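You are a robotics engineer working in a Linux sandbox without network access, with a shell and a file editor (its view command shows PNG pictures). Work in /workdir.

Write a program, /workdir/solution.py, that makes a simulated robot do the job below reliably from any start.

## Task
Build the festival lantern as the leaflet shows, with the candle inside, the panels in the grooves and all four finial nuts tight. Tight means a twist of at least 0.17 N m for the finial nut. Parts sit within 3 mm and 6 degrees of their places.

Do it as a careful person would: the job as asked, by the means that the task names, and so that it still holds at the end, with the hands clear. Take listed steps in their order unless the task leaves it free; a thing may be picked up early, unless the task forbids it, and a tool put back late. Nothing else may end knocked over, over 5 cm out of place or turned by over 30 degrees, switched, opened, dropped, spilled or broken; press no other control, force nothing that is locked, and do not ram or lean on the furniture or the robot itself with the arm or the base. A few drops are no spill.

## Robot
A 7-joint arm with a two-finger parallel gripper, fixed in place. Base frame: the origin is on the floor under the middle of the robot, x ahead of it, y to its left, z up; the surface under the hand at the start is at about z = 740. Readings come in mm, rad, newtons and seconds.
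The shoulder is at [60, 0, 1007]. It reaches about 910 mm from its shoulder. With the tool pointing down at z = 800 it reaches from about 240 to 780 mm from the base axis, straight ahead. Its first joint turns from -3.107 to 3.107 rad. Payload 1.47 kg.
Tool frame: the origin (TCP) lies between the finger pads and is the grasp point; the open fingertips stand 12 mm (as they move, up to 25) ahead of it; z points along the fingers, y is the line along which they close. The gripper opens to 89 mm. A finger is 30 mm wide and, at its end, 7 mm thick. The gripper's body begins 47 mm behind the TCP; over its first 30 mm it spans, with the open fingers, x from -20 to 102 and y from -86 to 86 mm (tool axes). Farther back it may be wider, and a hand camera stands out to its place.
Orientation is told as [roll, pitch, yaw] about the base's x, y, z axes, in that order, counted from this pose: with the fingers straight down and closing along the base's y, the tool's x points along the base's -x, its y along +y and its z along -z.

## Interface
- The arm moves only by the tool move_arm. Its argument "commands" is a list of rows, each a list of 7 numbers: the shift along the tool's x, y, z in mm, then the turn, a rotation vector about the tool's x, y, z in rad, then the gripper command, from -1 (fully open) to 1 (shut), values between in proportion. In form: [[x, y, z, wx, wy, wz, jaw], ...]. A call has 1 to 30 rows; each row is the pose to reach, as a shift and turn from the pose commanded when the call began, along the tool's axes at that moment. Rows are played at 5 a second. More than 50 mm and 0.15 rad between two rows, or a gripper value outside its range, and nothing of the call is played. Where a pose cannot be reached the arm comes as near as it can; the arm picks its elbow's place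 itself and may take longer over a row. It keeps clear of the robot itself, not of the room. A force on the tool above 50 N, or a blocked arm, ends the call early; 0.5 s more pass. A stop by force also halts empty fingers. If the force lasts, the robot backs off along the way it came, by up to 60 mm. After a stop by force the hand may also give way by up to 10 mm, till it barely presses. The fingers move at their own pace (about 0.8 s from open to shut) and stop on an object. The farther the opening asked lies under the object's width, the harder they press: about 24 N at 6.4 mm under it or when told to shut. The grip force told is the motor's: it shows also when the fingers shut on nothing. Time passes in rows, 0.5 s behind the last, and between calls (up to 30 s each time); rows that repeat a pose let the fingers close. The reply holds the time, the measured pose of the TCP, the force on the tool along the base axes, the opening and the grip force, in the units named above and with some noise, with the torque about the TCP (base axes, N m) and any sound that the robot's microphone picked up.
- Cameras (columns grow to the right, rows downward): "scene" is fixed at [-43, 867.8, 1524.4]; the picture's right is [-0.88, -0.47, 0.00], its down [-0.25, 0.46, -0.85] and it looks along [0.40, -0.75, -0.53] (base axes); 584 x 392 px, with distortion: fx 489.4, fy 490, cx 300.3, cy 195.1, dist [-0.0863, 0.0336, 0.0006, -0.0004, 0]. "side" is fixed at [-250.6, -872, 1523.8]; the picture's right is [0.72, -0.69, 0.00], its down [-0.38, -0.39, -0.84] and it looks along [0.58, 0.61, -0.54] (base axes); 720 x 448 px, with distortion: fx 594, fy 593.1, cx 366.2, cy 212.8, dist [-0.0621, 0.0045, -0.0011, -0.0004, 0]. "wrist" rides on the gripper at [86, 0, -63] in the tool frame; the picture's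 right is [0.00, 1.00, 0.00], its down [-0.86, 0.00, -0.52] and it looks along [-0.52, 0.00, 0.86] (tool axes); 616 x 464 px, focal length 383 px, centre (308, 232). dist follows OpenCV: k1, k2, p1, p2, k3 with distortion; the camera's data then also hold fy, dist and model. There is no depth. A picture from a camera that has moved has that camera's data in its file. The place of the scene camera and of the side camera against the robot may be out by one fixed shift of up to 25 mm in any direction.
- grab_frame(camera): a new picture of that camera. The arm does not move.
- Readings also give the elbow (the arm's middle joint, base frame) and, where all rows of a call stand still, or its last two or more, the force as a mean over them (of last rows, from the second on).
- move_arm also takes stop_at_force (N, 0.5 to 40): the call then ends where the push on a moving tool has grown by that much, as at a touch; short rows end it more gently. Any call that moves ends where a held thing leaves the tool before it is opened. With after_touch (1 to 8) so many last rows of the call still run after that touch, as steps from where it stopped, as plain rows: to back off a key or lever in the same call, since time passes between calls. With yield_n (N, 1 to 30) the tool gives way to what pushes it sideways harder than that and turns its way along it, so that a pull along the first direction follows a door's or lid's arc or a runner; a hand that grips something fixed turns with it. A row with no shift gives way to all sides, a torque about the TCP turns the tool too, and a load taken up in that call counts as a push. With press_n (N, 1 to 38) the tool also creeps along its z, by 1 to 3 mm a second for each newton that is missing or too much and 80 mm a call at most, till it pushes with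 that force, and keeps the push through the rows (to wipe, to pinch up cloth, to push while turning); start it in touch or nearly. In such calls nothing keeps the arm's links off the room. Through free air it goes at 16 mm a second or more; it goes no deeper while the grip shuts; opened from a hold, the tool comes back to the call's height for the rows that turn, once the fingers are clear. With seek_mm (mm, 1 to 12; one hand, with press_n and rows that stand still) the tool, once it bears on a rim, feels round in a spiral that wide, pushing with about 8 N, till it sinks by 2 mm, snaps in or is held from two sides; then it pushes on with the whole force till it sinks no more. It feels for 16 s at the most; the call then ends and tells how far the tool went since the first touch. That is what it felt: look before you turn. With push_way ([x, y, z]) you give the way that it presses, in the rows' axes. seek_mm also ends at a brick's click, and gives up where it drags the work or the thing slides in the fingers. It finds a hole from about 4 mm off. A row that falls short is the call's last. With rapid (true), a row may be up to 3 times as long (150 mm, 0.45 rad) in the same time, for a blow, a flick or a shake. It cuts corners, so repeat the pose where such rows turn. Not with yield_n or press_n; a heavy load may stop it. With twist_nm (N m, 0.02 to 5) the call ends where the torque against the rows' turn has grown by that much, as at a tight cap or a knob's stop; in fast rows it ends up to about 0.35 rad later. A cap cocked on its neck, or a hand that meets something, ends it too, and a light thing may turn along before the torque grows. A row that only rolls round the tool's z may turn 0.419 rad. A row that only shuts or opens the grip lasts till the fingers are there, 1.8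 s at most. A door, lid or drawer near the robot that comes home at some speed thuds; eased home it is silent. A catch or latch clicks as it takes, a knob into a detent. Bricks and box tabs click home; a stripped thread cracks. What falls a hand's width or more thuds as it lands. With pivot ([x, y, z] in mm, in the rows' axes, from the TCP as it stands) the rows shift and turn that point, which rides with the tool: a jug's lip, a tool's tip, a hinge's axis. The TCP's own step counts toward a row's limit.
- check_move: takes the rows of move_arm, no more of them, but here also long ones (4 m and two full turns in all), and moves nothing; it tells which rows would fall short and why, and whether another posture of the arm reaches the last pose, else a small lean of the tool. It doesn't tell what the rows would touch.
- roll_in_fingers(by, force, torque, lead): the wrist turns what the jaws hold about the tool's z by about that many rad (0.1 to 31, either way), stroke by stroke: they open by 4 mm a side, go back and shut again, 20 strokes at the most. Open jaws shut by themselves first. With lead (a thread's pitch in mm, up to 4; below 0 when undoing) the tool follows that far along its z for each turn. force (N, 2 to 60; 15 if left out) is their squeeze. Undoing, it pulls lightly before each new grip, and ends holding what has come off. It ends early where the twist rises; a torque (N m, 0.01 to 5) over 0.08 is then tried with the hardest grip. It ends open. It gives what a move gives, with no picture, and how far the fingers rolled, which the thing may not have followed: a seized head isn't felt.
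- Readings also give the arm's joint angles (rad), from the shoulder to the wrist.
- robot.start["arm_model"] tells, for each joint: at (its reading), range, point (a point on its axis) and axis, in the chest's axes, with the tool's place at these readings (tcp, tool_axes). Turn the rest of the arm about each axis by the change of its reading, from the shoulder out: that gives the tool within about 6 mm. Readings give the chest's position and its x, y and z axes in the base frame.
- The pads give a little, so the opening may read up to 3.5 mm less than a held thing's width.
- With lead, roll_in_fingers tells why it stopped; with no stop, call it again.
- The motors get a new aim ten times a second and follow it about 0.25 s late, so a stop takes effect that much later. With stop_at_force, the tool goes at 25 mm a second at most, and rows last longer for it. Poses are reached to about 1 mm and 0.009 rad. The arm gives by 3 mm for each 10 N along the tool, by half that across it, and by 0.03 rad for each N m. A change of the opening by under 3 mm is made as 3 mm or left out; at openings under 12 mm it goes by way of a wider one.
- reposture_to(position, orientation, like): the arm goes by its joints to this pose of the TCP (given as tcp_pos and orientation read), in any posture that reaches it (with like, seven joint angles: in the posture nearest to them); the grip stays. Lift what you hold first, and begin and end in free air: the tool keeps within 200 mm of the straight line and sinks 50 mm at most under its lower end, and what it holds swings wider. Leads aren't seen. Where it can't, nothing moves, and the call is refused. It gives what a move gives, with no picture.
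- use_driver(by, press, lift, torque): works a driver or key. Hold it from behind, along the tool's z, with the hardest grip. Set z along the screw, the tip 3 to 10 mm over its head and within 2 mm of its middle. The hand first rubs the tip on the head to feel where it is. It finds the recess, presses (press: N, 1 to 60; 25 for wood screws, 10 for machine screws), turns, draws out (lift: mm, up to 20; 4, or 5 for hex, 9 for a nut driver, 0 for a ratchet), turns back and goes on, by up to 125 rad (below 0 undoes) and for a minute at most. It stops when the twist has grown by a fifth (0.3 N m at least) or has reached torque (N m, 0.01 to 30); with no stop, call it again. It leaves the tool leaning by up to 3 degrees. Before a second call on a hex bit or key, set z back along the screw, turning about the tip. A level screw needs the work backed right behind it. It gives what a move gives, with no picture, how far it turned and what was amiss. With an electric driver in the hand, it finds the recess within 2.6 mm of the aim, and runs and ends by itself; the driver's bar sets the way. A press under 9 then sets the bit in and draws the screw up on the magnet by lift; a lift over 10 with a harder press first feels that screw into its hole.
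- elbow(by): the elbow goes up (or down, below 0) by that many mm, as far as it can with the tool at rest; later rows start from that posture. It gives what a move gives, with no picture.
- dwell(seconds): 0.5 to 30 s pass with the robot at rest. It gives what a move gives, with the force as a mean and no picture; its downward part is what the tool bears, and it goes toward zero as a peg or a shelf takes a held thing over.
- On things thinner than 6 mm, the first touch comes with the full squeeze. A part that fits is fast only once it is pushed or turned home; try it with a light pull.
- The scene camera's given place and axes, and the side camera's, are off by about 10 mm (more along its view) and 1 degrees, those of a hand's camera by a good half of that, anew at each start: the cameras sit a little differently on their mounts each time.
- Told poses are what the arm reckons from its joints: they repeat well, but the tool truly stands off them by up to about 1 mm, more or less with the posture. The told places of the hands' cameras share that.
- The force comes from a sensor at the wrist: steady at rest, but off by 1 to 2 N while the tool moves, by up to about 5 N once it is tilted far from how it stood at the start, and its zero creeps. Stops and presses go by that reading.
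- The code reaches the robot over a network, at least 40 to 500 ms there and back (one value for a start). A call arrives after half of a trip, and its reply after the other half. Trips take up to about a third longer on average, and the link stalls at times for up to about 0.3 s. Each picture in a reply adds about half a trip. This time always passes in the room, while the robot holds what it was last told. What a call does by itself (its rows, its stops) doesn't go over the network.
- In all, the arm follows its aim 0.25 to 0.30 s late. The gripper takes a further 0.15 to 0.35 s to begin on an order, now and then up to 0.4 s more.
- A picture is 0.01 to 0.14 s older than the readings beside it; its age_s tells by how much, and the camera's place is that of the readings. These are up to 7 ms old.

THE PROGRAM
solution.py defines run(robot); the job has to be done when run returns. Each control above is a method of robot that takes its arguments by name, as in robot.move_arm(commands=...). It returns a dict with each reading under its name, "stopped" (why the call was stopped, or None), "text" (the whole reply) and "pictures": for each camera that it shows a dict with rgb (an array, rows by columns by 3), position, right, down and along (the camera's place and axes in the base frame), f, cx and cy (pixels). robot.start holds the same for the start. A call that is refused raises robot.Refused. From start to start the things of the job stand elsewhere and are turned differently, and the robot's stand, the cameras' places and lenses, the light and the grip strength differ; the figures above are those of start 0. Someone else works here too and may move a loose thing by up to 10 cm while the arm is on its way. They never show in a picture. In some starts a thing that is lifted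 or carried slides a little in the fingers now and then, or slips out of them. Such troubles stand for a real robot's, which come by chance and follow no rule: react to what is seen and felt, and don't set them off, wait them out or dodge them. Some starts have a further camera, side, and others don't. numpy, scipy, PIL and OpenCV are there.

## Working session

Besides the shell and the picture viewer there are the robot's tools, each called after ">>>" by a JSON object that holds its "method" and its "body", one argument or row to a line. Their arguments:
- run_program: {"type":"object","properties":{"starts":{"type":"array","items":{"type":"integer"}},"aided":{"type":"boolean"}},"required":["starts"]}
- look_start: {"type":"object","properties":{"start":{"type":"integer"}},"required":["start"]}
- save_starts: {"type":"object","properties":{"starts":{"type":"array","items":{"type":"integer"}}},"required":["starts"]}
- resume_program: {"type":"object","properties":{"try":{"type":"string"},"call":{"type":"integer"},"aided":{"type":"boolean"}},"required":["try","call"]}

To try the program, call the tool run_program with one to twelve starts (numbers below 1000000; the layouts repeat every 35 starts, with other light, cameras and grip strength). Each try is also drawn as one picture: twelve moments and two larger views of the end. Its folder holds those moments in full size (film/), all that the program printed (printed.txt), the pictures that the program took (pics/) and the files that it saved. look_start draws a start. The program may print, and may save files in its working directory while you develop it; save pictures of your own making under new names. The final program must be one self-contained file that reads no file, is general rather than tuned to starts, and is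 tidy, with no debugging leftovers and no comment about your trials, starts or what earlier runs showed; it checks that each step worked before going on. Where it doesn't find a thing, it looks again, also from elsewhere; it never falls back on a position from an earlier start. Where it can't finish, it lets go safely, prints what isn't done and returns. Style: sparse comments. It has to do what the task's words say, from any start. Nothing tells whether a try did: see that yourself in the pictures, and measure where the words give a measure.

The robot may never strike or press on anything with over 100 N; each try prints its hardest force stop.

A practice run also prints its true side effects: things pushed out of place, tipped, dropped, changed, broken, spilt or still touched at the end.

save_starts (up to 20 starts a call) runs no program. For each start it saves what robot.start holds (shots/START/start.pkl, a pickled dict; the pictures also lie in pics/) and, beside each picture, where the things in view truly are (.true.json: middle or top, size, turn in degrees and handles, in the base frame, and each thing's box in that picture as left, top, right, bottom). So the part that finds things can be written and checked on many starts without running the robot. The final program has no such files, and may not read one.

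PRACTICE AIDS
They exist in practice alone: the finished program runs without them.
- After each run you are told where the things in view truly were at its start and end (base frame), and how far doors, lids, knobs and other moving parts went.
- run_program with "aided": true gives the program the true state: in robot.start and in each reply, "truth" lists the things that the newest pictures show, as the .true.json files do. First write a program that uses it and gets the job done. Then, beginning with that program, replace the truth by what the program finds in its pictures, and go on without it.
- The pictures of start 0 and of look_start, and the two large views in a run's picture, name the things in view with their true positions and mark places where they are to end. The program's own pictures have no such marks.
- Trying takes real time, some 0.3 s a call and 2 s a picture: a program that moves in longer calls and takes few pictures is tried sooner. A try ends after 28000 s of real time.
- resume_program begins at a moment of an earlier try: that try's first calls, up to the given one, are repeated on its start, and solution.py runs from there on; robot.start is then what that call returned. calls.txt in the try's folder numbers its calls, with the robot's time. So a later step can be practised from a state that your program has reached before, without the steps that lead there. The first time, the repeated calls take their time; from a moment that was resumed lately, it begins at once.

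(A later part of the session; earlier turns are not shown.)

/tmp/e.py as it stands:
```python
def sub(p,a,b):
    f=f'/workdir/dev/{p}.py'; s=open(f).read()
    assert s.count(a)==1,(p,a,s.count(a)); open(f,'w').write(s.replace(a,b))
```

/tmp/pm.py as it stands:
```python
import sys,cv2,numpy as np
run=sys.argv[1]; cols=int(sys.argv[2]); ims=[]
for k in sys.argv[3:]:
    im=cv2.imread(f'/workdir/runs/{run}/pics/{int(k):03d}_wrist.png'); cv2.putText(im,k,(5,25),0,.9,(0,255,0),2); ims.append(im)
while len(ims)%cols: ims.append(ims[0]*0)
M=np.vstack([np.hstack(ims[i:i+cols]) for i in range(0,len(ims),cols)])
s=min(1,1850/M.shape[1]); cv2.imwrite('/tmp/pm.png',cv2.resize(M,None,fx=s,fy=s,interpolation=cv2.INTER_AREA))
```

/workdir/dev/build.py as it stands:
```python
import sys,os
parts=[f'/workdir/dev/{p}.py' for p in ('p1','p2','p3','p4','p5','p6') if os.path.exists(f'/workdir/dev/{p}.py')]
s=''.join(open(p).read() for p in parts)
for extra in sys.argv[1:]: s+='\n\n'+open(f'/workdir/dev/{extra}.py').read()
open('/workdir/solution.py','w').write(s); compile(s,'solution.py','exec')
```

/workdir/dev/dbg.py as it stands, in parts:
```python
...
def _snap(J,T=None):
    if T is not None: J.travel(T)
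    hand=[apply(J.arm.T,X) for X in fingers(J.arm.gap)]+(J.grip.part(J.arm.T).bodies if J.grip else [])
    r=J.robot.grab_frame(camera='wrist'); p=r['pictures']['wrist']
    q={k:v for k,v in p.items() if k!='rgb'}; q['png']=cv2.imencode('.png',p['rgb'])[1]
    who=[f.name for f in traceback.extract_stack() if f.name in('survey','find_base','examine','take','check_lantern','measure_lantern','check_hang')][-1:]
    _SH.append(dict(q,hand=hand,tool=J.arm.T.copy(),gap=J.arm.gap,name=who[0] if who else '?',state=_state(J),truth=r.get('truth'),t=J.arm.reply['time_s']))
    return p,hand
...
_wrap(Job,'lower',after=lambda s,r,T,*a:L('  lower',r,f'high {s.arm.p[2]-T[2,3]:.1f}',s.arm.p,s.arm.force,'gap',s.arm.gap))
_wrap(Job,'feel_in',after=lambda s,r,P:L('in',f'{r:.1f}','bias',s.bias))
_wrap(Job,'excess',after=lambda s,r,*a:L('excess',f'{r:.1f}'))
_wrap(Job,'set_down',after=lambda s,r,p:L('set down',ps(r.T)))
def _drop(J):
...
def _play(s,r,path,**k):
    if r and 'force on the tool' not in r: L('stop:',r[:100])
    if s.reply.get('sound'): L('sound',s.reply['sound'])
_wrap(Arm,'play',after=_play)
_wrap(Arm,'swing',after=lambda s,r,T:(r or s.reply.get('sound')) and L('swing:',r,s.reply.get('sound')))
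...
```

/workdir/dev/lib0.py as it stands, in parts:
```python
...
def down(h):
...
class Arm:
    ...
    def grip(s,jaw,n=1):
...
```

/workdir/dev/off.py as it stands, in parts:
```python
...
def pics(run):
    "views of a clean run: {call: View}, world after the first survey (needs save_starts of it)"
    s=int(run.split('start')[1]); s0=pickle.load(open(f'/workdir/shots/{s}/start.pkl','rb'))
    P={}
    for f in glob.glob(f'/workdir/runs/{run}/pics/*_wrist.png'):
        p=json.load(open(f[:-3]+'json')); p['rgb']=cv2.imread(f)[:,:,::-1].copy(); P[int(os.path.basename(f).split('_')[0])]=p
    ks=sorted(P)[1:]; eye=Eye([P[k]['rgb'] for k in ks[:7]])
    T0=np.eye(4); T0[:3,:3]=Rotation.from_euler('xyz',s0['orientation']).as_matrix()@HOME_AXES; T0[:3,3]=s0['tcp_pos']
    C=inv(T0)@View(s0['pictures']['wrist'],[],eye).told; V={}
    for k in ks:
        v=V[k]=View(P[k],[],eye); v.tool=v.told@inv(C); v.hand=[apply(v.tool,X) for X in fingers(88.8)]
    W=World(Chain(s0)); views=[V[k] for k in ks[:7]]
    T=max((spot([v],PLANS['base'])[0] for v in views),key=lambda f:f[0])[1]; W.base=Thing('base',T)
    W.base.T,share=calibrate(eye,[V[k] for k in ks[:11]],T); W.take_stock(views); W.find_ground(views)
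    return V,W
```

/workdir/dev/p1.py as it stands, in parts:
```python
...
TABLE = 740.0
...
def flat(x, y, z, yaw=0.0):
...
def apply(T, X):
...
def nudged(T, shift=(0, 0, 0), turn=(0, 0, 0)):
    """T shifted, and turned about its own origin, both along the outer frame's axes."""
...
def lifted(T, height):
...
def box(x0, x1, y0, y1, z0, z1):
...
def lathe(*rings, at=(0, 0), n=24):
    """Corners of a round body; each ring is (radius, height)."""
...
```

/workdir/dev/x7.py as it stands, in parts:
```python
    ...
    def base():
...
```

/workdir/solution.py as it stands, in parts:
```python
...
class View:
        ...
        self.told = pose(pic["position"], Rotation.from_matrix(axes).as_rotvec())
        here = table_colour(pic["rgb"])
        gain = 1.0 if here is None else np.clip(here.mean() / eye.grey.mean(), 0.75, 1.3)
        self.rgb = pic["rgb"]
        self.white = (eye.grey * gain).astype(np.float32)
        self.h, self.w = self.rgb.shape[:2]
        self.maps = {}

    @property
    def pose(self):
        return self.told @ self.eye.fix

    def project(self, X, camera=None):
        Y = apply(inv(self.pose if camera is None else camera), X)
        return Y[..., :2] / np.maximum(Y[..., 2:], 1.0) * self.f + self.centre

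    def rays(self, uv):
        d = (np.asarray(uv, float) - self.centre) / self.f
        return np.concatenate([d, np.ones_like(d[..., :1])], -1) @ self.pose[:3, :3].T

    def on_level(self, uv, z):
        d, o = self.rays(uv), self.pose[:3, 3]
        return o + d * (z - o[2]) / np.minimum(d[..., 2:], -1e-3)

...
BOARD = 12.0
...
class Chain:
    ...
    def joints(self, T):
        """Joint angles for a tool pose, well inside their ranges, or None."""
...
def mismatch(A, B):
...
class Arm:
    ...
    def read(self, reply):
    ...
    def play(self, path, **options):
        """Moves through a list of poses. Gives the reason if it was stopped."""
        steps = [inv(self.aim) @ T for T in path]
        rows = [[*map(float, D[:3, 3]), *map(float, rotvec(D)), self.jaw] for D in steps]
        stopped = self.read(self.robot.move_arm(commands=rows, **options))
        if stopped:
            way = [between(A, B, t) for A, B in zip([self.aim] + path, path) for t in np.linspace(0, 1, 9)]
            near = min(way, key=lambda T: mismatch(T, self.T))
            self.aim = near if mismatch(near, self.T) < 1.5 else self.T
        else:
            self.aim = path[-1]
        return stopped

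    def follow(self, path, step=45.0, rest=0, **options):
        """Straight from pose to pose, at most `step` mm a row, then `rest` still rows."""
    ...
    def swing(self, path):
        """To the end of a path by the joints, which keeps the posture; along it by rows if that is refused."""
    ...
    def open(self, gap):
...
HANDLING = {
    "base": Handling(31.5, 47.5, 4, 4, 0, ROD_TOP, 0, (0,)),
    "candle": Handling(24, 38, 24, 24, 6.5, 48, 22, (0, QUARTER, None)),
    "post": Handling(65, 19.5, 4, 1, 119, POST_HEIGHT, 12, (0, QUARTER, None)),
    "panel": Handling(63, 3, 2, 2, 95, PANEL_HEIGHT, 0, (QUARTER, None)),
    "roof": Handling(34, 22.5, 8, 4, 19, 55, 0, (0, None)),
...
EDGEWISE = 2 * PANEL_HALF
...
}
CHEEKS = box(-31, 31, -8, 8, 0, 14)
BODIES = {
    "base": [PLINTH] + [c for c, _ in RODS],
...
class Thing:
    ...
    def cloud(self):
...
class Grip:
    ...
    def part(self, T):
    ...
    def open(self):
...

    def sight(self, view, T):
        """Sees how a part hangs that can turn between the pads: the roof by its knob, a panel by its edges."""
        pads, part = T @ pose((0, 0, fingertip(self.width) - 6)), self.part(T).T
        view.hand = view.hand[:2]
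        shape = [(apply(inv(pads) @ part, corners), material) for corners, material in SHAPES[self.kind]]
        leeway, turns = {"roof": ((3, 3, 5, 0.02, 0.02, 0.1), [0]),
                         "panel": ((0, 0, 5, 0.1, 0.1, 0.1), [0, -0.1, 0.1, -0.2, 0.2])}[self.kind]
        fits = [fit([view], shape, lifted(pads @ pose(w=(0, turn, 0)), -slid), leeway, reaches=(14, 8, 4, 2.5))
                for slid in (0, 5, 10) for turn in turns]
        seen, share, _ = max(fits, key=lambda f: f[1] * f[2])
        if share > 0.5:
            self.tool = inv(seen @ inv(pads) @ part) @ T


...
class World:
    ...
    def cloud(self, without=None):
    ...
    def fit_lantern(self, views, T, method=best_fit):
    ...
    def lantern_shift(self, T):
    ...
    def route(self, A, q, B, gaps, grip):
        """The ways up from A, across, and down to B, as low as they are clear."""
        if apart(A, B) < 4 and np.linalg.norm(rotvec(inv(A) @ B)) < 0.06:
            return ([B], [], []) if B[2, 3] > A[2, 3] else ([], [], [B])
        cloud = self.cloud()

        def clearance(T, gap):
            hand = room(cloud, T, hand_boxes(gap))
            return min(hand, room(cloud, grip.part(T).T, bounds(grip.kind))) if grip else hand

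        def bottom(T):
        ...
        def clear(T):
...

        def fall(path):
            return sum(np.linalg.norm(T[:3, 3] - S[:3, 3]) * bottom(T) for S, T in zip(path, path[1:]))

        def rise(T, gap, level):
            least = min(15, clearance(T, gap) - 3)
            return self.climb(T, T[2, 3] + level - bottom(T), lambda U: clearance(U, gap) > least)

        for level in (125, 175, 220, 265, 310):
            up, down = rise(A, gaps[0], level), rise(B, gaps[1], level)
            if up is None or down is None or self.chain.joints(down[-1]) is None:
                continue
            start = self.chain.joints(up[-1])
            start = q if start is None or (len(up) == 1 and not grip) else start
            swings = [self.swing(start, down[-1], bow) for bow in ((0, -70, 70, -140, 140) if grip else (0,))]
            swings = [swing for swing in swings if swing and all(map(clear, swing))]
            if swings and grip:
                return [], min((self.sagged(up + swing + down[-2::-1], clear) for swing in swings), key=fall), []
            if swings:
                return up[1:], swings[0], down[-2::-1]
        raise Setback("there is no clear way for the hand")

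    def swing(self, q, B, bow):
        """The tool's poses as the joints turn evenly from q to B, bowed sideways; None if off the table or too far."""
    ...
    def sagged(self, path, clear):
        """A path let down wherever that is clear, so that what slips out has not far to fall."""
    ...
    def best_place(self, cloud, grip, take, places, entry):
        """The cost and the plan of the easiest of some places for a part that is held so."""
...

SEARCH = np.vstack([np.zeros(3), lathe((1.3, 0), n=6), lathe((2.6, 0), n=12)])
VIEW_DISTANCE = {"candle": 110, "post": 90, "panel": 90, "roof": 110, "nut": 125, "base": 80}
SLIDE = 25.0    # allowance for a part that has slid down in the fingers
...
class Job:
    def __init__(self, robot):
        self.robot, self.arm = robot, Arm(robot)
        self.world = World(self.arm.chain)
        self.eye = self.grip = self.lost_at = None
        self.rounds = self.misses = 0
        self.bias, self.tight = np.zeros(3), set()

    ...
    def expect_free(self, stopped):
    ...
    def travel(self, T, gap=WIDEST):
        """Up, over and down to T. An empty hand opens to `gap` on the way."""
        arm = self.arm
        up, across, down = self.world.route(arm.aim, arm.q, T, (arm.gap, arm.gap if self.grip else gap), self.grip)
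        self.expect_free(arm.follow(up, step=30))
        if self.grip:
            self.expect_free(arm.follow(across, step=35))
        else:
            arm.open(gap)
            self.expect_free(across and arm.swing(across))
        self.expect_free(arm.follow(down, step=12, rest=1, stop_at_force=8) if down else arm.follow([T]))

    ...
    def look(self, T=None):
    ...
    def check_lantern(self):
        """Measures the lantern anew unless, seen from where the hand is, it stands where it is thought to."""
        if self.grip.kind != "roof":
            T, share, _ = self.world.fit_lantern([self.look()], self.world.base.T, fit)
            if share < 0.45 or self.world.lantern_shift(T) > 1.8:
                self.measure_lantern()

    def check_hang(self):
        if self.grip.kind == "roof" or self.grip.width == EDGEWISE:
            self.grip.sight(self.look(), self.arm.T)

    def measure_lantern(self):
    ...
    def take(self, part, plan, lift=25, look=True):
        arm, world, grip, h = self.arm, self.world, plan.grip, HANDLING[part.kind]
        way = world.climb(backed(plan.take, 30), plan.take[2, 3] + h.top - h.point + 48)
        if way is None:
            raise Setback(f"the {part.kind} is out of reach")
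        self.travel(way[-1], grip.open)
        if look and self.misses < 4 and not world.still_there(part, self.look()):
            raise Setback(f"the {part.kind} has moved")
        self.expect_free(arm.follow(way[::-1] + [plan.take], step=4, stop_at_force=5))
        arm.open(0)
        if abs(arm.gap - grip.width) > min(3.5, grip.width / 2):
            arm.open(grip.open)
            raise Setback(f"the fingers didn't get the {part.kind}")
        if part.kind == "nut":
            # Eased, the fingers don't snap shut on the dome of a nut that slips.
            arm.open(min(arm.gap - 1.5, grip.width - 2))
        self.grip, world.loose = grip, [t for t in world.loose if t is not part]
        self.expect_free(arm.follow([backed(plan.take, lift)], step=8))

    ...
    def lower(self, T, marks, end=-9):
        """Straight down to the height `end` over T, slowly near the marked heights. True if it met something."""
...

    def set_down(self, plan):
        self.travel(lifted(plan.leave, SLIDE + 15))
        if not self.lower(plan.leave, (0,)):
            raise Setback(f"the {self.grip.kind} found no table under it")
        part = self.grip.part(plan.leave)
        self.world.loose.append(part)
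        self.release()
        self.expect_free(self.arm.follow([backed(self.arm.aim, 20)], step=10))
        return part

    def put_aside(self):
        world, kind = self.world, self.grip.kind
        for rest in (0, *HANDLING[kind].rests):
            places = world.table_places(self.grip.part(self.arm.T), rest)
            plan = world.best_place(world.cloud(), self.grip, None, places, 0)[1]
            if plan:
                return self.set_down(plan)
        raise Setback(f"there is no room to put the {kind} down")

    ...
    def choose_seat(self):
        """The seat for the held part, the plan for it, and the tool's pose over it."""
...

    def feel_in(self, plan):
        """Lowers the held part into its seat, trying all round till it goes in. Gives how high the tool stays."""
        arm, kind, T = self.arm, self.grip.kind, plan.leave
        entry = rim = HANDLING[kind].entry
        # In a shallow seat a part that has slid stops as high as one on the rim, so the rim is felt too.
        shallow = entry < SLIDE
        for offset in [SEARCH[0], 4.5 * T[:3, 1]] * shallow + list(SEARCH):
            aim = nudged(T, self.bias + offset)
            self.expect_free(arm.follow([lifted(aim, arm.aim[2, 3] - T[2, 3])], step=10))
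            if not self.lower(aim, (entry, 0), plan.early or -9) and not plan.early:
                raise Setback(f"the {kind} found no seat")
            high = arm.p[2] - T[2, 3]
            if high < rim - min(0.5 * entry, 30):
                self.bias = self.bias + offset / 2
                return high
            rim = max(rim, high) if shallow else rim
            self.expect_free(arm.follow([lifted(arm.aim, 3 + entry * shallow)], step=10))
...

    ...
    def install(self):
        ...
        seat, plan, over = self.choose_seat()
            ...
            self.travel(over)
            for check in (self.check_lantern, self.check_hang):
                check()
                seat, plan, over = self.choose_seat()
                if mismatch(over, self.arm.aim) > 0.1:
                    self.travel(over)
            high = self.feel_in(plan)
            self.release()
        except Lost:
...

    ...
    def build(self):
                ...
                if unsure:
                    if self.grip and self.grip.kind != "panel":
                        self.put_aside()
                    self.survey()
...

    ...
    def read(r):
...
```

```bash
cd /workdir && mkdir -p dev/old/p043 && cp dev/p?.py dev/old/p043/ && cat > /tmp/ed.py <<'EOF'
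exec(open('/tmp/e.py').read())
sub('p4','''        """Moves through a list of poses. Gives the reason if it was stopped."""
''','''        """Moves through a list of poses. Gives the reason if it didn't get to the end."""
''')
sub('p4','''        stopped = self.read(self.robot.move_arm(commands=rows, **options))
        if stopped:
''','''        reply = self.robot.move_arm(commands=rows, **options)
        stopped, off = self.read(reply), mismatch(self.T, path[-1])
        if stopped:
''')
sub('p4','''        else:
            self.aim = path[-1]
''','''        elif off > 15 or "out of reach" in reply["text"]:
            self.aim, stopped = self.T, "out of reach" if off > 3 else None
        else:
            self.aim = path[-1]
''')
sub('p5','''    def sight(self, view, T):
        """Sees how a part hangs that can turn between the pads: the roof by its knob, a panel by its edges."""
''','''    @property
    def swivels(self):
        """The roof by its knob and a panel by its edges can turn between the pads, and fill the camera's view."""
        return self.kind == "roof" or self.width == EDGEWISE

    def sight(self, view, T):
        """Sees how a part hangs that swivels."""
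''')
sub('p5','''"panel": ((0, 0, 5, 0.1, 0.1, 0.1), [0''','''"panel": ((0, 0, 5, 0.1, 0.1, 0), [0''')
sub('p5','''        """The ways up from A, across, and down to B, as low as they are clear."""
''','''        """The ways up from A, across by the joints, and down to B, as low as they are clear.

        A held part goes all the way in the first of them, unless the arm has to regain its posture.
        """
''')
sub('p5','''        for level in (125, 175, 220, 265, 310):
''','''        usual = self.chain.joints(A)
        twisted = bool(grip and (usual is None or np.abs(usual - q).max() > 1.1))
        low = grip and not twisted
        for level in (265, 310) if twisted else (125, 175, 220, 265, 310):
''')
sub('p5',"(len(up) == 1 and not grip) else start","(len(up) == 1 and not low) else start")
sub('p5',"((0, -70, 70, -140, 140) if grip else (0,))","((0, -70, 70, -140, 140) if low else (0,))")
sub('p5','''            if swings and grip:
                return [], min((self.sagged(up + swing + down[-2::-1], clear) for swing in swings), key=fall), []
''','''            if swings and low:
                return min((self.sagged(up + swing + down[-2::-1], clear) for swing in swings), key=fall), [], []
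''')
sub('p5','''CHEEKS = box(-31, 31, -8, 8, 0, 14)
''','''SLOT_DEPTH = 14.0
CHEEKS = box(-31, 31, -8, 8, 0, SLOT_DEPTH)
''')
sub('p6','''SEARCH = np.vstack([np.zeros(3), lathe((1.3, 0), n=6), lathe((2.6, 0), n=12)])
''','''# Offsets at which a seat is tried, with x across the line along which the fingers close.
SEARCH = np.vstack([np.zeros(3), lathe((1.3, 0), n=6), lathe((2.6, 0), n=12),
                    *(lathe((x, 0), n=2) for x in (0.65, 1.95, 3.3, 4.0, 4.8))])
''')
sub('p6',"self.eye = self.grip = self.lost_at = None","self.eye = self.grip = self.lost_at = self.free_slot = None")
sub('p6','''        self.expect_free(arm.follow(up, step=30))
        if self.grip:
            self.expect_free(arm.follow(across, step=35))
        else:
            arm.open(gap)
            self.expect_free(across and arm.swing(across))
''','''        self.expect_free(arm.follow(up, step=35))
        if not self.grip:
            arm.open(gap)
        self.expect_free(across and arm.swing(across))
''')
sub('p6','''        if self.grip.kind != "roof":
            T, share, _ = self.world.fit_lantern([self.look()], self.world.base.T, fit)
            if share < 0.45 or self.world.lantern_shift(T) > 1.8:
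                self.measure_lantern()

    def check_hang(self):
        if self.grip.kind == "roof" or self.grip.width == EDGEWISE:
            self.grip.sight(self.look(), self.arm.T)
''','''        T, share, _ = self.world.fit_lantern([self.look()], self.world.base.T, fit)
        if share < 0.45 or self.world.lantern_shift(T) > 1.8:
            self.measure_lantern()
''')
sub('p6','''        self.grip, world.loose = grip, [t for t in world.loose if t is not part]
''','''        if part.kind == "panel" and part.upright and abs(part.T[2, 3] - TABLE - BOARD) < 4:
            self.free_slot = part.T
        self.grip, world.loose = grip, [t for t in world.loose if t is not part]
''')
sub('p6','''    def set_down(self, plan):
        self.travel(lifted(plan.leave, SLIDE + 15))
        if not self.lower(plan.leave, (0,)):
''','''    def set_down(self, plan, entry=0):
        self.travel(lifted(plan.leave, entry + SLIDE + 15))
        if entry:
            self.feel_in(plan.leave, entry)
        elif not self.lower(plan.leave, (0,)):
''')
sub('p6','''        world, kind = self.world, self.grip.kind
        for rest in (0, *HANDLING[kind].rests):
''','''        """Frees the hand: a panel goes back into the rack if it can, anything else onto the table."""
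        world, kind = self.world, self.grip.kind
        if kind == "panel" and self.free_slot is not None:
            places, self.free_slot = [self.free_slot @ flat(0, 0, 0, turn) for turn in (0, np.pi)], None
            plan = world.best_place(world.cloud(), self.grip, None, places, SLOT_DEPTH)[1]
            if plan:
                return self.set_down(plan, SLOT_DEPTH)
        for rest in HANDLING[kind].rests:
''')
sub('p6','''    def feel_in(self, plan):
        """Lowers the held part into its seat, trying all round till it goes in. Gives how high the tool stays."""
        arm, kind, T = self.arm, self.grip.kind, plan.leave
        entry = rim = HANDLING[kind].entry
''','''    def feel_in(self, T, entry, early=0):
        """Lowers the tool to T, trying all round till the part goes in. Gives how high it stays, and its offset."""
        arm, kind, rim = self.arm, self.grip.kind, entry
        offsets = apply(flat(0, 0, 0, np.arctan2(-T[0, 1], T[1, 1])), SEARCH)
''')
sub('p6','''        for offset in [SEARCH[0], 4.5 * T[:3, 1]] * shallow + list(SEARCH):
            aim = nudged(T, self.bias + offset)
''','''        aside = 4.5 * (self.grip.part(T).T if kind == "panel" else T)[:3, 1]
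        for offset in [offsets[0], aside] * shallow + list(offsets):
            aim = nudged(T, offset)
''')
sub('p6',"plan.early or -9) and not plan.early:","early or -9) and not early:")
sub('p6','''                self.bias = self.bias + offset / 2
                return high
''','''                return high, offset
''')
sub('p6','''            for check in (self.check_lantern, self.check_hang):
                check()
                seat, plan, over = self.choose_seat()
                if mismatch(over, self.arm.aim) > 0.1:
                    self.travel(over)
            high = self.feel_in(plan)
''','''            if self.grip.swivels:
                self.grip.sight(self.look(), self.arm.T)
            else:
                self.check_lantern()
            seat, plan, over = self.choose_seat()
            if mismatch(over, self.arm.aim) > 0.1:
                self.travel(over)
            high, offset = self.feel_in(nudged(plan.leave, self.bias), HANDLING[kind].entry, plan.early)
            self.bias = self.bias + np.clip(offset / 2, -0.7, 0.7)
''')
sub('p6','''                    if self.grip and self.grip.kind != "panel":
''','''                    if self.grip:
''')
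sub('dbg','''after=lambda s,r,P:L('in',f'{r:.1f}','bias',s.bias))''','''after=lambda s,r,*a:L('in',f'{r[0]:.1f}','offset',r[1],'bias',s.bias))''')
sub('dbg','''after=lambda s,r,p:L('set down',ps(r.T)))''','''after=lambda s,r,*a:L('set down',ps(r.T)))''')
sub('dbg',"'check_hang')][-1:]","'install')][-1:]")
sub('dbg','''    if r and 'force on the tool' not in r: L('stop:',r[:100])
''','''    if r and 'force on the tool' not in r: L('stop:',r[:100])
    if 'out of reach' in s.reply['text']: L('SHORT',[l for l in s.reply['text'].splitlines() if 'out of reach' in l],s.q)
''')
EOF
python3 /tmp/ed.py && python3 dev/build.py && awk 'length>120' solution.py; sed -n 60,119p dev/p1.py
```

```text
    return np.arccos(np.clip(T[2, 2], -1, 1))


def wrap(a, period=2 * np.pi):
    return (a + period / 2) % period - period / 2


def apart(A, B):
    return np.linalg.norm(A[:2, 3] - B[:2, 3])


def azimuth(p):
    return np.arctan2(p[1] - SHOULDER[1], p[0] - SHOULDER[0])


def radius(p):
    return np.hypot(p[0] - SHOULDER[0], p[1] - SHOULDER[1])


def downward(p, heading):
    """Tool pose with the fingers straight down and the camera side toward `heading`."""
    return flat(*p, heading) @ np.diag([1.0, -1, -1, 1])


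def lifted(T, height):
    return nudged(T, (0, 0, height))


def backed(T, distance):
    """The tool pose T drawn back upward, square to the line along which the fingers close."""
    way = UP - T[2, 1] * T[:3, 1]
    return nudged(T, distance * way / np.linalg.norm(way))


def leaned(T, angle):
    """T turned so that its fingers point farther away from the robot."""
    az = azimuth(T[:3, 3])
    return nudged(T, turn=angle * np.array([np.sin(az), -np.cos(az), 0]))


def box(x0, x1, y0, y1, z0, z1):
    return np.array(list(itertools.product((x0, x1), (y0, y1), (z0, z1))), float)


def lathe(*rings, at=(0, 0), n=24):
    """Corners of a round body; each ring is (radius, height)."""
    a = np.arange(n) * 2 * np.pi / n
    return np.vstack([np.c_[at[0] + r * np.cos(a), at[1] + r * np.sin(a), np.full(n, z)] for r, z in rings])


def surface(bodies, step):
    """Points all over the faces of convex bodies."""
    points = []
    for corners in bodies:
        for a, b, c in corners[ConvexHull(corners).simplices]:
            n = int(max(np.linalg.norm(d) for d in (b - a, c - a, c - b)) / step) + 1
            u, v = np.nonzero(np.add.outer(np.arange(n + 1), np.arange(n + 1)) <= n)
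            points.append(a + np.outer(u / n, b - a) + np.outer(v / n, c - a))
    points = np.vstack([*bodies, *points])
    return points[np.unique((points / step).round(), axis=0, return_index=True)[1]]
```

```bash
cd /workdir && ls runs/043_start1033/pics/*wrist.png | sed 's/.*\///; s/_wrist.png//' | sort -n | awk '$1>400' | tr '\n' ' '; cat > /tmp/a5.py <<'EOF'
exec(open('/workdir/dev/off.py').read())
V,W=pics('043_start1033')
print()
print(' '.join(f"{k}({V[k].tool[0,3]:.0f},{V[k].tool[1,3]:.0f},{V[k].tool[2,3]:.0f})" for k in V if k>400))
EOF
python3 /tmp/a5.py
```

```text
407 445 448 452 464 467 470 473 476 479 482 485 488 492 495 498 501 504 507 511 522 525 528 531 534 537 540 543 546 549 552 556 559 563 571 599 602 605 610 615 626 629 632 635 638 641 644 647 650 653 656 660 663 667 681 684 689 704 707 712 727 730 734 742 745 748 785 788 800 803 806 809 812 815 819 822 825 828 831 834 837 840 843 855 858 861 864 867 870 873 876 880 883 886 889 892 895 898 903 918 921 926 941 944 948 955 
407(383,493,926) 445(659,258,889) 448(659,258,890) 452(660,260,829) 464(-47,550,1180) 467(196,543,1180) 470(413,435,1180) 473(564,245,1180) 476(620,9,1180) 479(572,-229,1180) 482(428,-424,1180) 485(566,361,1010) 488(566,362,1010) 492(566,363,1010) 495(566,363,1010) 498(599,354,889) 501(599,354,889) 504(539,459,889) 507(539,459,939) 511(539,461,830) 522(78,500,1180) 525(288,446,1180) 528(454,308,1180) 531(548,112,1180) 534(549,-105,1180) 537(459,-301,1180) 540(295,-442,1180) 543(507,429,1006) 546(508,429,1005) 549(507,429,1005) 552(507,429,1005) 556(539,459,889) 559(539,459,939) 563(540,460,830) 571(458,433,926) 599(602,353,889) 602(602,354,889) 605(713,225,887) 610(714,226,887) 615(740,234,830) 626(15,518,1180) 629(238,489,1180) 632(428,367,1180) 635(549,178,1180) 638(578,-46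,1180) 641(510,-261,1180) 644(358,-427,1180) 647(505,295,1010) 650(506,295,1010) 653(505,295,1010) 656(505,295,1010) 660(530,266,889) 663(530,267,889) 667(530,268,844) 681(410,119,887) 684(410,120,887) 689(409,119,827) 704(470,180,889) 707(471,179,889) 712(476,173,828) 727(470,180,889) 730(470,180,889) 734(472,180,830) 742(397,359,926) 745(390,425,1030) 748(390,425,1031) 785(602,353,888) 788(603,353,889) 800(646,276,898) 803(646,276,898) 806(441,-356,1180) 809(555,-161,1180) 812(576,63,1180) 815(501,275,1180) 819(343,436,1180) 822(133,515,1180) 825(-92,497,1181) 828(391,426,1010) 831(391,426,1010) 834(391,427,1010) 837(390,427,1010) 840(608,338,889) 843(608,339,889) 855(647,266,898) 858(648,266,898) 861(428,-423,1181) 864(572,-228,1180) 867(621,9,1180) 870(563,246,1180) 873(413,435,1180) 876(196,544,1180) 880(-47,549,1180) 883(391,426,1010) 886(391,426,1010) 889(391,427,1010) 892(391,426,1010) 895(615,326,889) 898(614,327,889) 903(609,327,844) 918(410,120,889) 921(410,120,889) 926(410,109,827) 941(290,270,889) 944(290,270,889) 948(293,269,829) 955(324,420,926)
```

```bash
cd /workdir && python3 /tmp/pm.py 043_start1033 4 498 660 681 704 785 800 803 840 855 858 895 918
```

```text
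(no output)
```

View /tmp/pm.png

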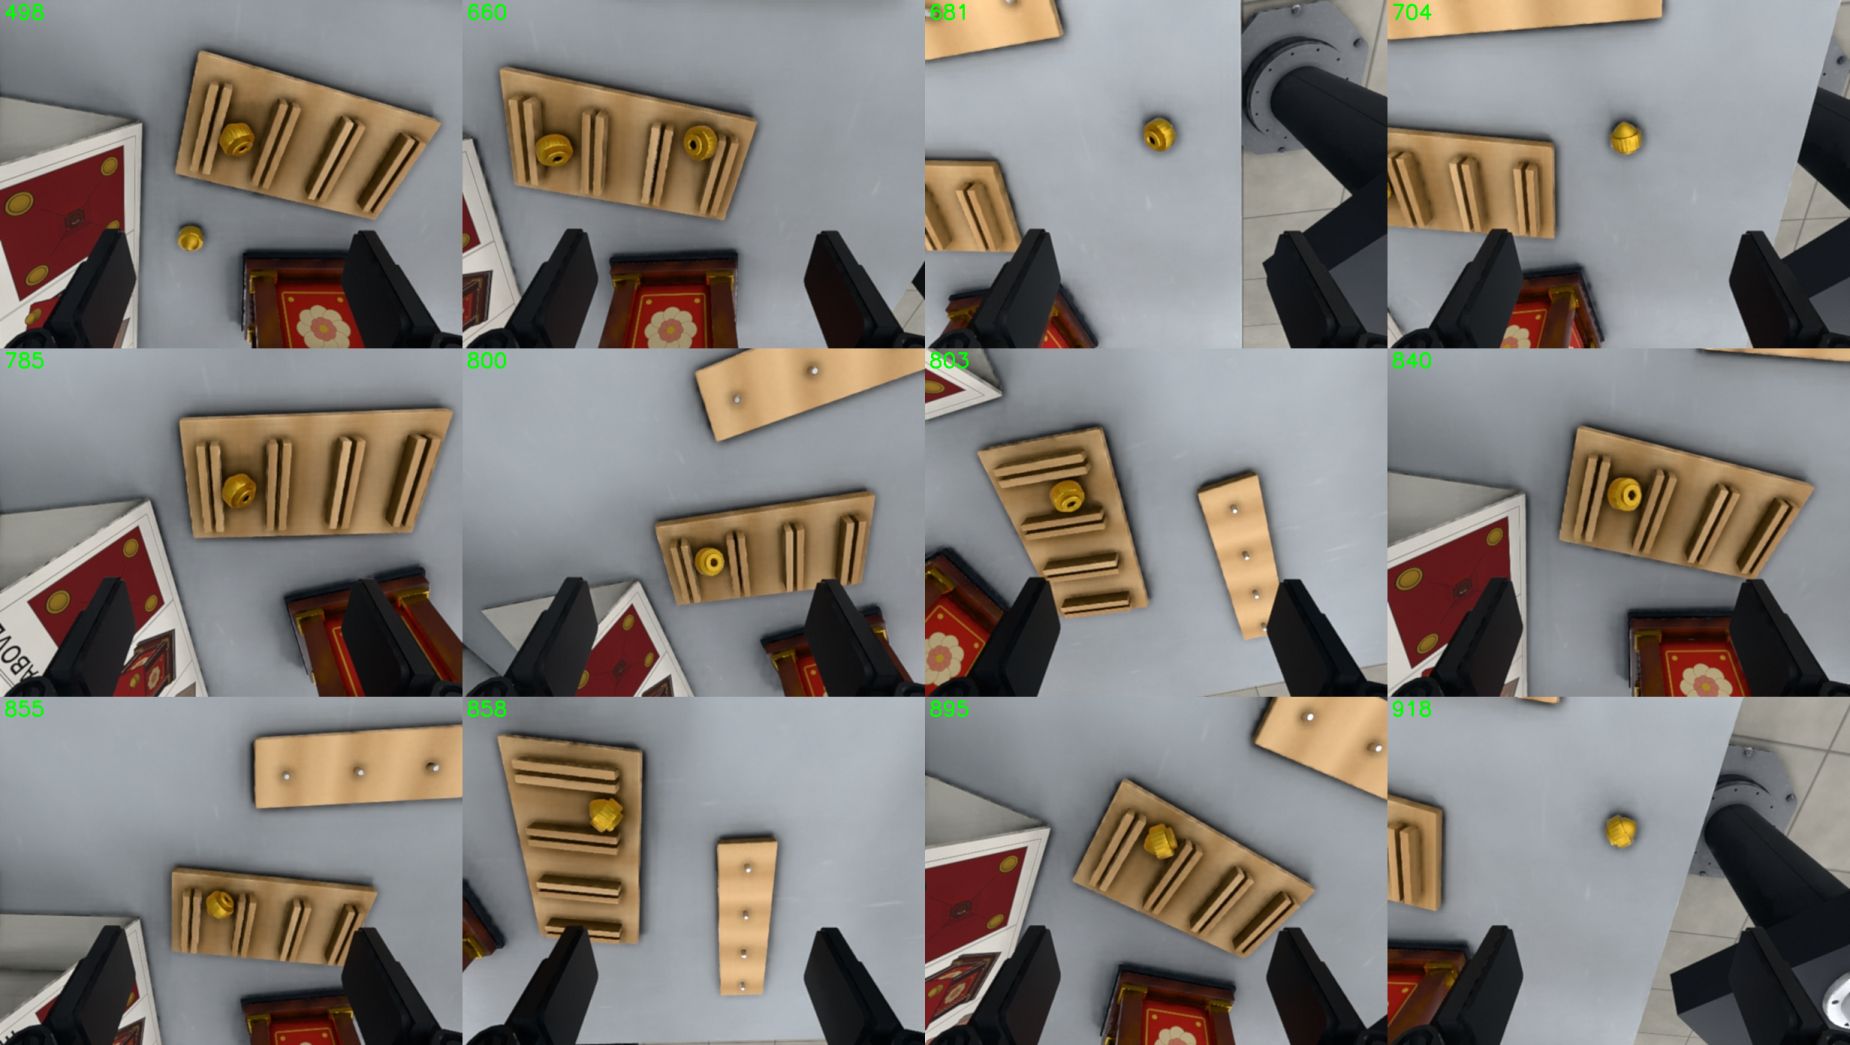

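```bash
cd /workdir && ls && ls dev dev/old && wc -l solution.py && cat dev/dbg.py && cat dev/build.py && cat lg.sh
```

```text
dev
lg.sh
mont.py
pics
runs
shots
solution.py
start0
t.py
t_info.py
dev:
__pycache__
all.pkl
build.py
c1.py
c2.py
c6.npy
cal.pkl
count
dbg.py
few.py
ground.pkl
lib0.py
off.py
old
p1.py
p2.py
p3.py
p4.py
p5.py
p6.py
state0.pkl
t_fall.py
t_flat.py
t_grip.py
t_map.py
t_meas.py
t_nut.py
t_nut2.py
t_nutfall.py
t_plan.py
t_search.py
t_stock.py
vis0.py
x1.py
x10.py
x11.py
x12.py
x2.py
x3.py
x4.py
x5.py
x6.py
x7.py
x8.py
x9.py
xc.py

dev/old:
clean_A.py
dbg.py
p028
p041
p043
p1.py
p2.py
p3.py
p4.py
p5.py
p6.py
sol_027.py
sol_028.py
1861 solution.py
import pickle, os, time as _time, traceback
np.set_printoptions(precision=1,suppress=True,linewidth=170)
_LOG=open('log.txt','w'); _SH=[]; _J=[None]; _N=[0]; _ST={}
START=int(os.getcwd().split('start')[-1])
DROPS={}; STOP={}; CAP=2400; MISS=4; _T0=_time.time(); NOSCREW=False; RESUME=None
def L(*a):
    J=_J[0]; print(f"[{J.arm.reply['time_s']:.0f}s c{_N[0]}]",*a,file=_LOG,flush=True)
def ps(T): return f"({T[0,3]:.1f},{T[1,3]:.1f},{T[2,3]:.1f} y{np.degrees(yaw_of(T)):.1f} t{np.degrees(tilt_of(T)):.0f})" if T is not None else None
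class _Counted:
    def __init__(s,r): s.r=r
    def __getattr__(s,n):
        f=getattr(s.r,n)
        if n in('start','Refused'): return f
        def g(**k): _N[0]+=1; return f(**k)
        return g
def _wrap(cls,name,before=None,after=None):
    f=getattr(cls,name)
    def g(self,*a,**k):
        if before: before(self,*a,**k)
        try: r=f(self,*a,**k)
        except Exception as e:
            if not getattr(e,'seen',0) and not isinstance(e,Setback): L(traceback.format_exc())
            if not getattr(e,'seen',0): e.seen=1; L('!! SETBACK in',name,str(e)[:110],ps(_J[0].arm.T),'gap',_J[0].arm.gap); _save()
            raise
        if after: after(self,r,*a,**k)
        return r
    setattr(cls,name,g)
def _save():
    J=_J[0]; pickle.dump(dict(shots=_SH,fix=J.eye.fix if J.eye else None,grey=J.eye.grey if J.eye else None),open('shots.pkl','wb')); pickle.dump(_ST,open('states.pkl','wb'))
def _state(J):
    W=J.world; g=J.grip
    return dict(base=None if W.base is None else W.base.T.copy(),fitted={k:list(v) for k,v in W.fitted.items()},loose=[(t.kind,t.T.copy(),t.astray) for t in W.loose],ground=W.ground,spots=W.spots,
                grip=g and (g.kind,g.tool,g.width),lost_at=J.lost_at,bias=J.bias,tight=set(J.tight),misses=J.misses,rounds=J.rounds,aim=J.arm.aim,jaw=J.arm.jaw,eye=J.eye and (J.eye.fix,J.eye.grey))
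def _load(J,S):
    W=J.world; W.base=Thing('base',S['base']); W.fitted=S['fitted']; W.loose=[Thing(*t) for t in S['loose']]; W.ground=S['ground']; W.spots=S['spots']
    J.grip=S['grip'] and Grip(*S['grip']); J.lost_at,J.bias,J.tight,J.misses,J.rounds=[S[k] for k in('lost_at','bias','tight','misses','rounds')]
    J.arm.aim,J.arm.jaw=S['aim'],S['jaw']; J.eye=Eye.__new__(Eye); J.eye.fix,J.eye.grey=S['eye']
def _mark(J,*a):
    _ST[_N[0]]=dict(_state(J),what=traceback.extract_stack()[-3].line)
def _snap(J,T=None):
    if T is not None: J.travel(T)
    hand=[apply(J.arm.T,X) for X in fingers(J.arm.gap)]+(J.grip.part(J.arm.T).bodies if J.grip else [])
    r=J.robot.grab_frame(camera='wrist'); p=r['pictures']['wrist']
    q={k:v for k,v in p.items() if k!='rgb'}; q['png']=cv2.imencode('.png',p['rgb'])[1]
    who=[f.name for f in traceback.extract_stack() if f.name in('survey','find_base','examine','take','check_lantern','measure_lantern','install')][-1:]
    _SH.append(dict(q,hand=hand,tool=J.arm.T.copy(),gap=J.arm.gap,name=who[0] if who else '?',state=_state(J),truth=r.get('truth'),t=J.arm.reply['time_s']))
    return p,hand
Job.snap=_snap
def _true(kind,p):
    tr=[q for s in _SH[-3:] for q in (s['truth'] or []) if kind in q['name'] and 'holder' not in q['name']]
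    if not tr: return ''
    q=min(tr,key=lambda q:np.linalg.norm(np.array(q['centre'])-p)); return f"TRUE {q['centre']} y{q['yaw']} t{q['tilt']}"
def _init(s,r,*a):
    _J[0]=s
_wrap(Job,'__init__',after=_init)
_wrap(Job,'survey',before=_mark,after=lambda s,r:L('survey',len(_SH),'base',ps(s.world.base.T),' '.join(f"{t.kind}{'*'*t.astray}({t.T[0,3]:.0f},{t.T[1,3]:.0f})" for t in s.world.loose)))
_wrap(Job,'find_base',after=lambda s,r,v:L('calibrated',s.eye.fix[:3,3],np.degrees(rotvec(s.eye.fix))))
_wrap(Job,'examine',after=lambda s,r,p:L('examine',len(_SH),p.kind,ps(p.T),p.middle,_true(p.kind,p.middle)))
_wrap(Job,'take',after=lambda s,r,p,P,**k:L('take',p.kind,ps(P.take),'leave',ps(P.leave),f'early {P.early:.0f} gap',s.arm.gap,'grip',s.arm.reply['finger_force']))
_wrap(World,'fit_lantern',after=lambda s,r,v,T,*a:L('  lantern',len(_SH),ps(r[0]),f'd{s.lantern_shift(r[0]):.1f} share {r[1]:.2f}/{r[2]}'))
_wrap(World,'locate',after=lambda s,r,k,*a:L('  locate',len(_SH),k,ps(r),'' if r is None else Thing(k,r).middle,'' if r is None else _true(k,Thing(k,r).middle)))
_wrap(Grip,'sight',before=lambda s,v,T:L('  thought',ps(s.part(T).T)),after=lambda s,r,v,T:L('  seen',ps(s.part(T).T),_true(s.kind,T[:3,3])))
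_wrap(Job,'lower',after=lambda s,r,T,*a:L('  lower',r,f'high {s.arm.p[2]-T[2,3]:.1f}',s.arm.p,s.arm.force,'gap',s.arm.gap))
_wrap(Job,'feel_in',after=lambda s,r,*a:L('in',f'{r[0]:.1f}','offset',r[1],'bias',s.bias))
_wrap(Job,'excess',after=lambda s,r,*a:L('excess',f'{r:.1f}'))
_wrap(Job,'set_down',after=lambda s,r,*a:L('set down',ps(r.T)))
def _drop(J):
    kind=J.grip.kind; key=(kind,len(J.world.fitted[kind]))
    todo=DROPS.get(START,{}).get(key)
    if not todo: return
    f=todo.pop(0)
    A=J.arm; over=J.choose_seat()[2]
    if f>=1: J.travel(over)
    else:
        way=J.world.route(A.aim,A.q,over,(A.gap,A.gap),J.grip)[1]; A.follow(way[:1+int(f*len(way))],step=35)
    L('DROP',key,f,J.grip.part(A.T).middle); A.open(J.grip.open); A.open(0); J.check_hold()
_wrap(Job,'install',before=_drop)
class _Stop(BaseException): pass
def _adv(J):
    if J.progress()>=STOP.get(START,99) or _time.time()-_T0>CAP or J.misses>=MISS: raise _Stop
    _mark(J)
_wrap(Job,'advance',before=_adv)
def _drift(s,r,T,*a):
    q=s.arm.chain.joints(T)
    if s.grip and q is not None and np.abs(s.arm.q-q).max()>0.25: L('  drift',(s.arm.q-q).round(2).tolist(),s.arm.reply['elbow'])
_wrap(Job,'travel',after=_drift)
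_wrap(Job,'drag',after=lambda s,r,p,c:L('dragged',p.kind,c,p.middle,s.arm.p))
for _n in('advance','survey','travel','tighten','fetch','measure_lantern','put_aside','bring_base_near'): _wrap(Job,_n)
_tighten=Job.tighten
Job.tighten=lambda s,seat: s.tight.add(seat) if NOSCREW else _tighten(s,seat)
_wrap(World,'measure',after=lambda s,r,p,v,**k:(k or r is None) and L('  recheck' if k else '  measure',len(_SH),ps(r),None if r is None else round(apart(r,p.T),1)))
_read=Arm.read
def _rd(s,reply):
    s.reply=reply; s.force=np.array(reply['wrist_force'])
    if _J[0] and 'fingers rolled' in reply: L('roll',reply['fingers rolled'],reply['tcp_pos'],reply['stopped'],reply.get('sound'))
    return _read(s,reply)
Arm.read=_rd
def _play(s,r,path,**k):
    if r and 'force on the tool' not in r: L('stop:',r[:100])
    if 'out of reach' in s.reply['text']: L('SHORT',[l for l in s.reply['text'].splitlines() if 'out of reach' in l],s.q)
    if s.reply.get('sound'): L('sound',s.reply['sound'])
_wrap(Arm,'play',after=_play)
_wrap(Arm,'swing',after=lambda s,r,T:(r or s.reply.get('sound')) and L('swing:',r,s.reply.get('sound')))
_run=run
def _resumed(robot):
    folder,call=RESUME; S=pickle.load(open(f'/workdir/runs/{folder}/states.pkl','rb'))[call]
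    s0=pickle.load(open(f'/workdir/shots/{START%35}/start.pkl','rb')); _N[0]=call
    if 'tcp_pos' not in robot.start: robot.start.update(robot.dwell(seconds=0.5))
    for k in ('arm_model','chest position'): robot.start.setdefault(k,s0[k])
    J=Job(robot); _load(J,S)
    climb,survey=J.world.climb,J.survey
    def once(*a): J.world.climb=climb
    J.world.climb=once
    if 'survey' not in S['what']:
        def skip(): J.survey=survey; del J.put_aside
        J.survey=skip; J.put_aside=lambda:None
    J.build(); J.step_back(); print(J.undone())
def run(robot):
    t0=_time.time(); robot=_Counted(robot)
    try: (_resumed if RESUME else _run)(robot)
    except _Stop: _J[0].step_back()
    except Exception: print(traceback.format_exc()[-600:]); L(traceback.format_exc())
    _save(); J=_J[0]
    print('END',{k:len(v) for k,v in J.world.fitted.items()},'tight',len(J.tight),f"{J.arm.reply['time_s']:.0f}s real {_time.time()-t0:.0f}s cpu {_time.process_time():.0f}")
import sys,os
parts=[f'/workdir/dev/{p}.py' for p in ('p1','p2','p3','p4','p5','p6') if os.path.exists(f'/workdir/dev/{p}.py')]
s=''.join(open(p).read() for p in parts)
for extra in sys.argv[1:]: s+='\n\n'+open(f'/workdir/dev/{extra}.py').read()
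open('/workdir/solution.py','w').write(s); compile(s,'solution.py','exec')
#!/bin/bash
# lg.sh RUN [context]: the log round each setback, and a digest of the rest
f=/workdir/runs/$1/log.txt
grep -v -E "recheck|  lantern .* d(0|1)\.[0-9] " $f | sed -E 's/ TRUE/ T/; s/ (leaflet|post rack|nut board|panel rack)\([-0-9,]*\)//g' | cut -c1-210 | grep -E -B${2:-2} -A${3:-5} "SETBACK|DROP|Traceback"
```

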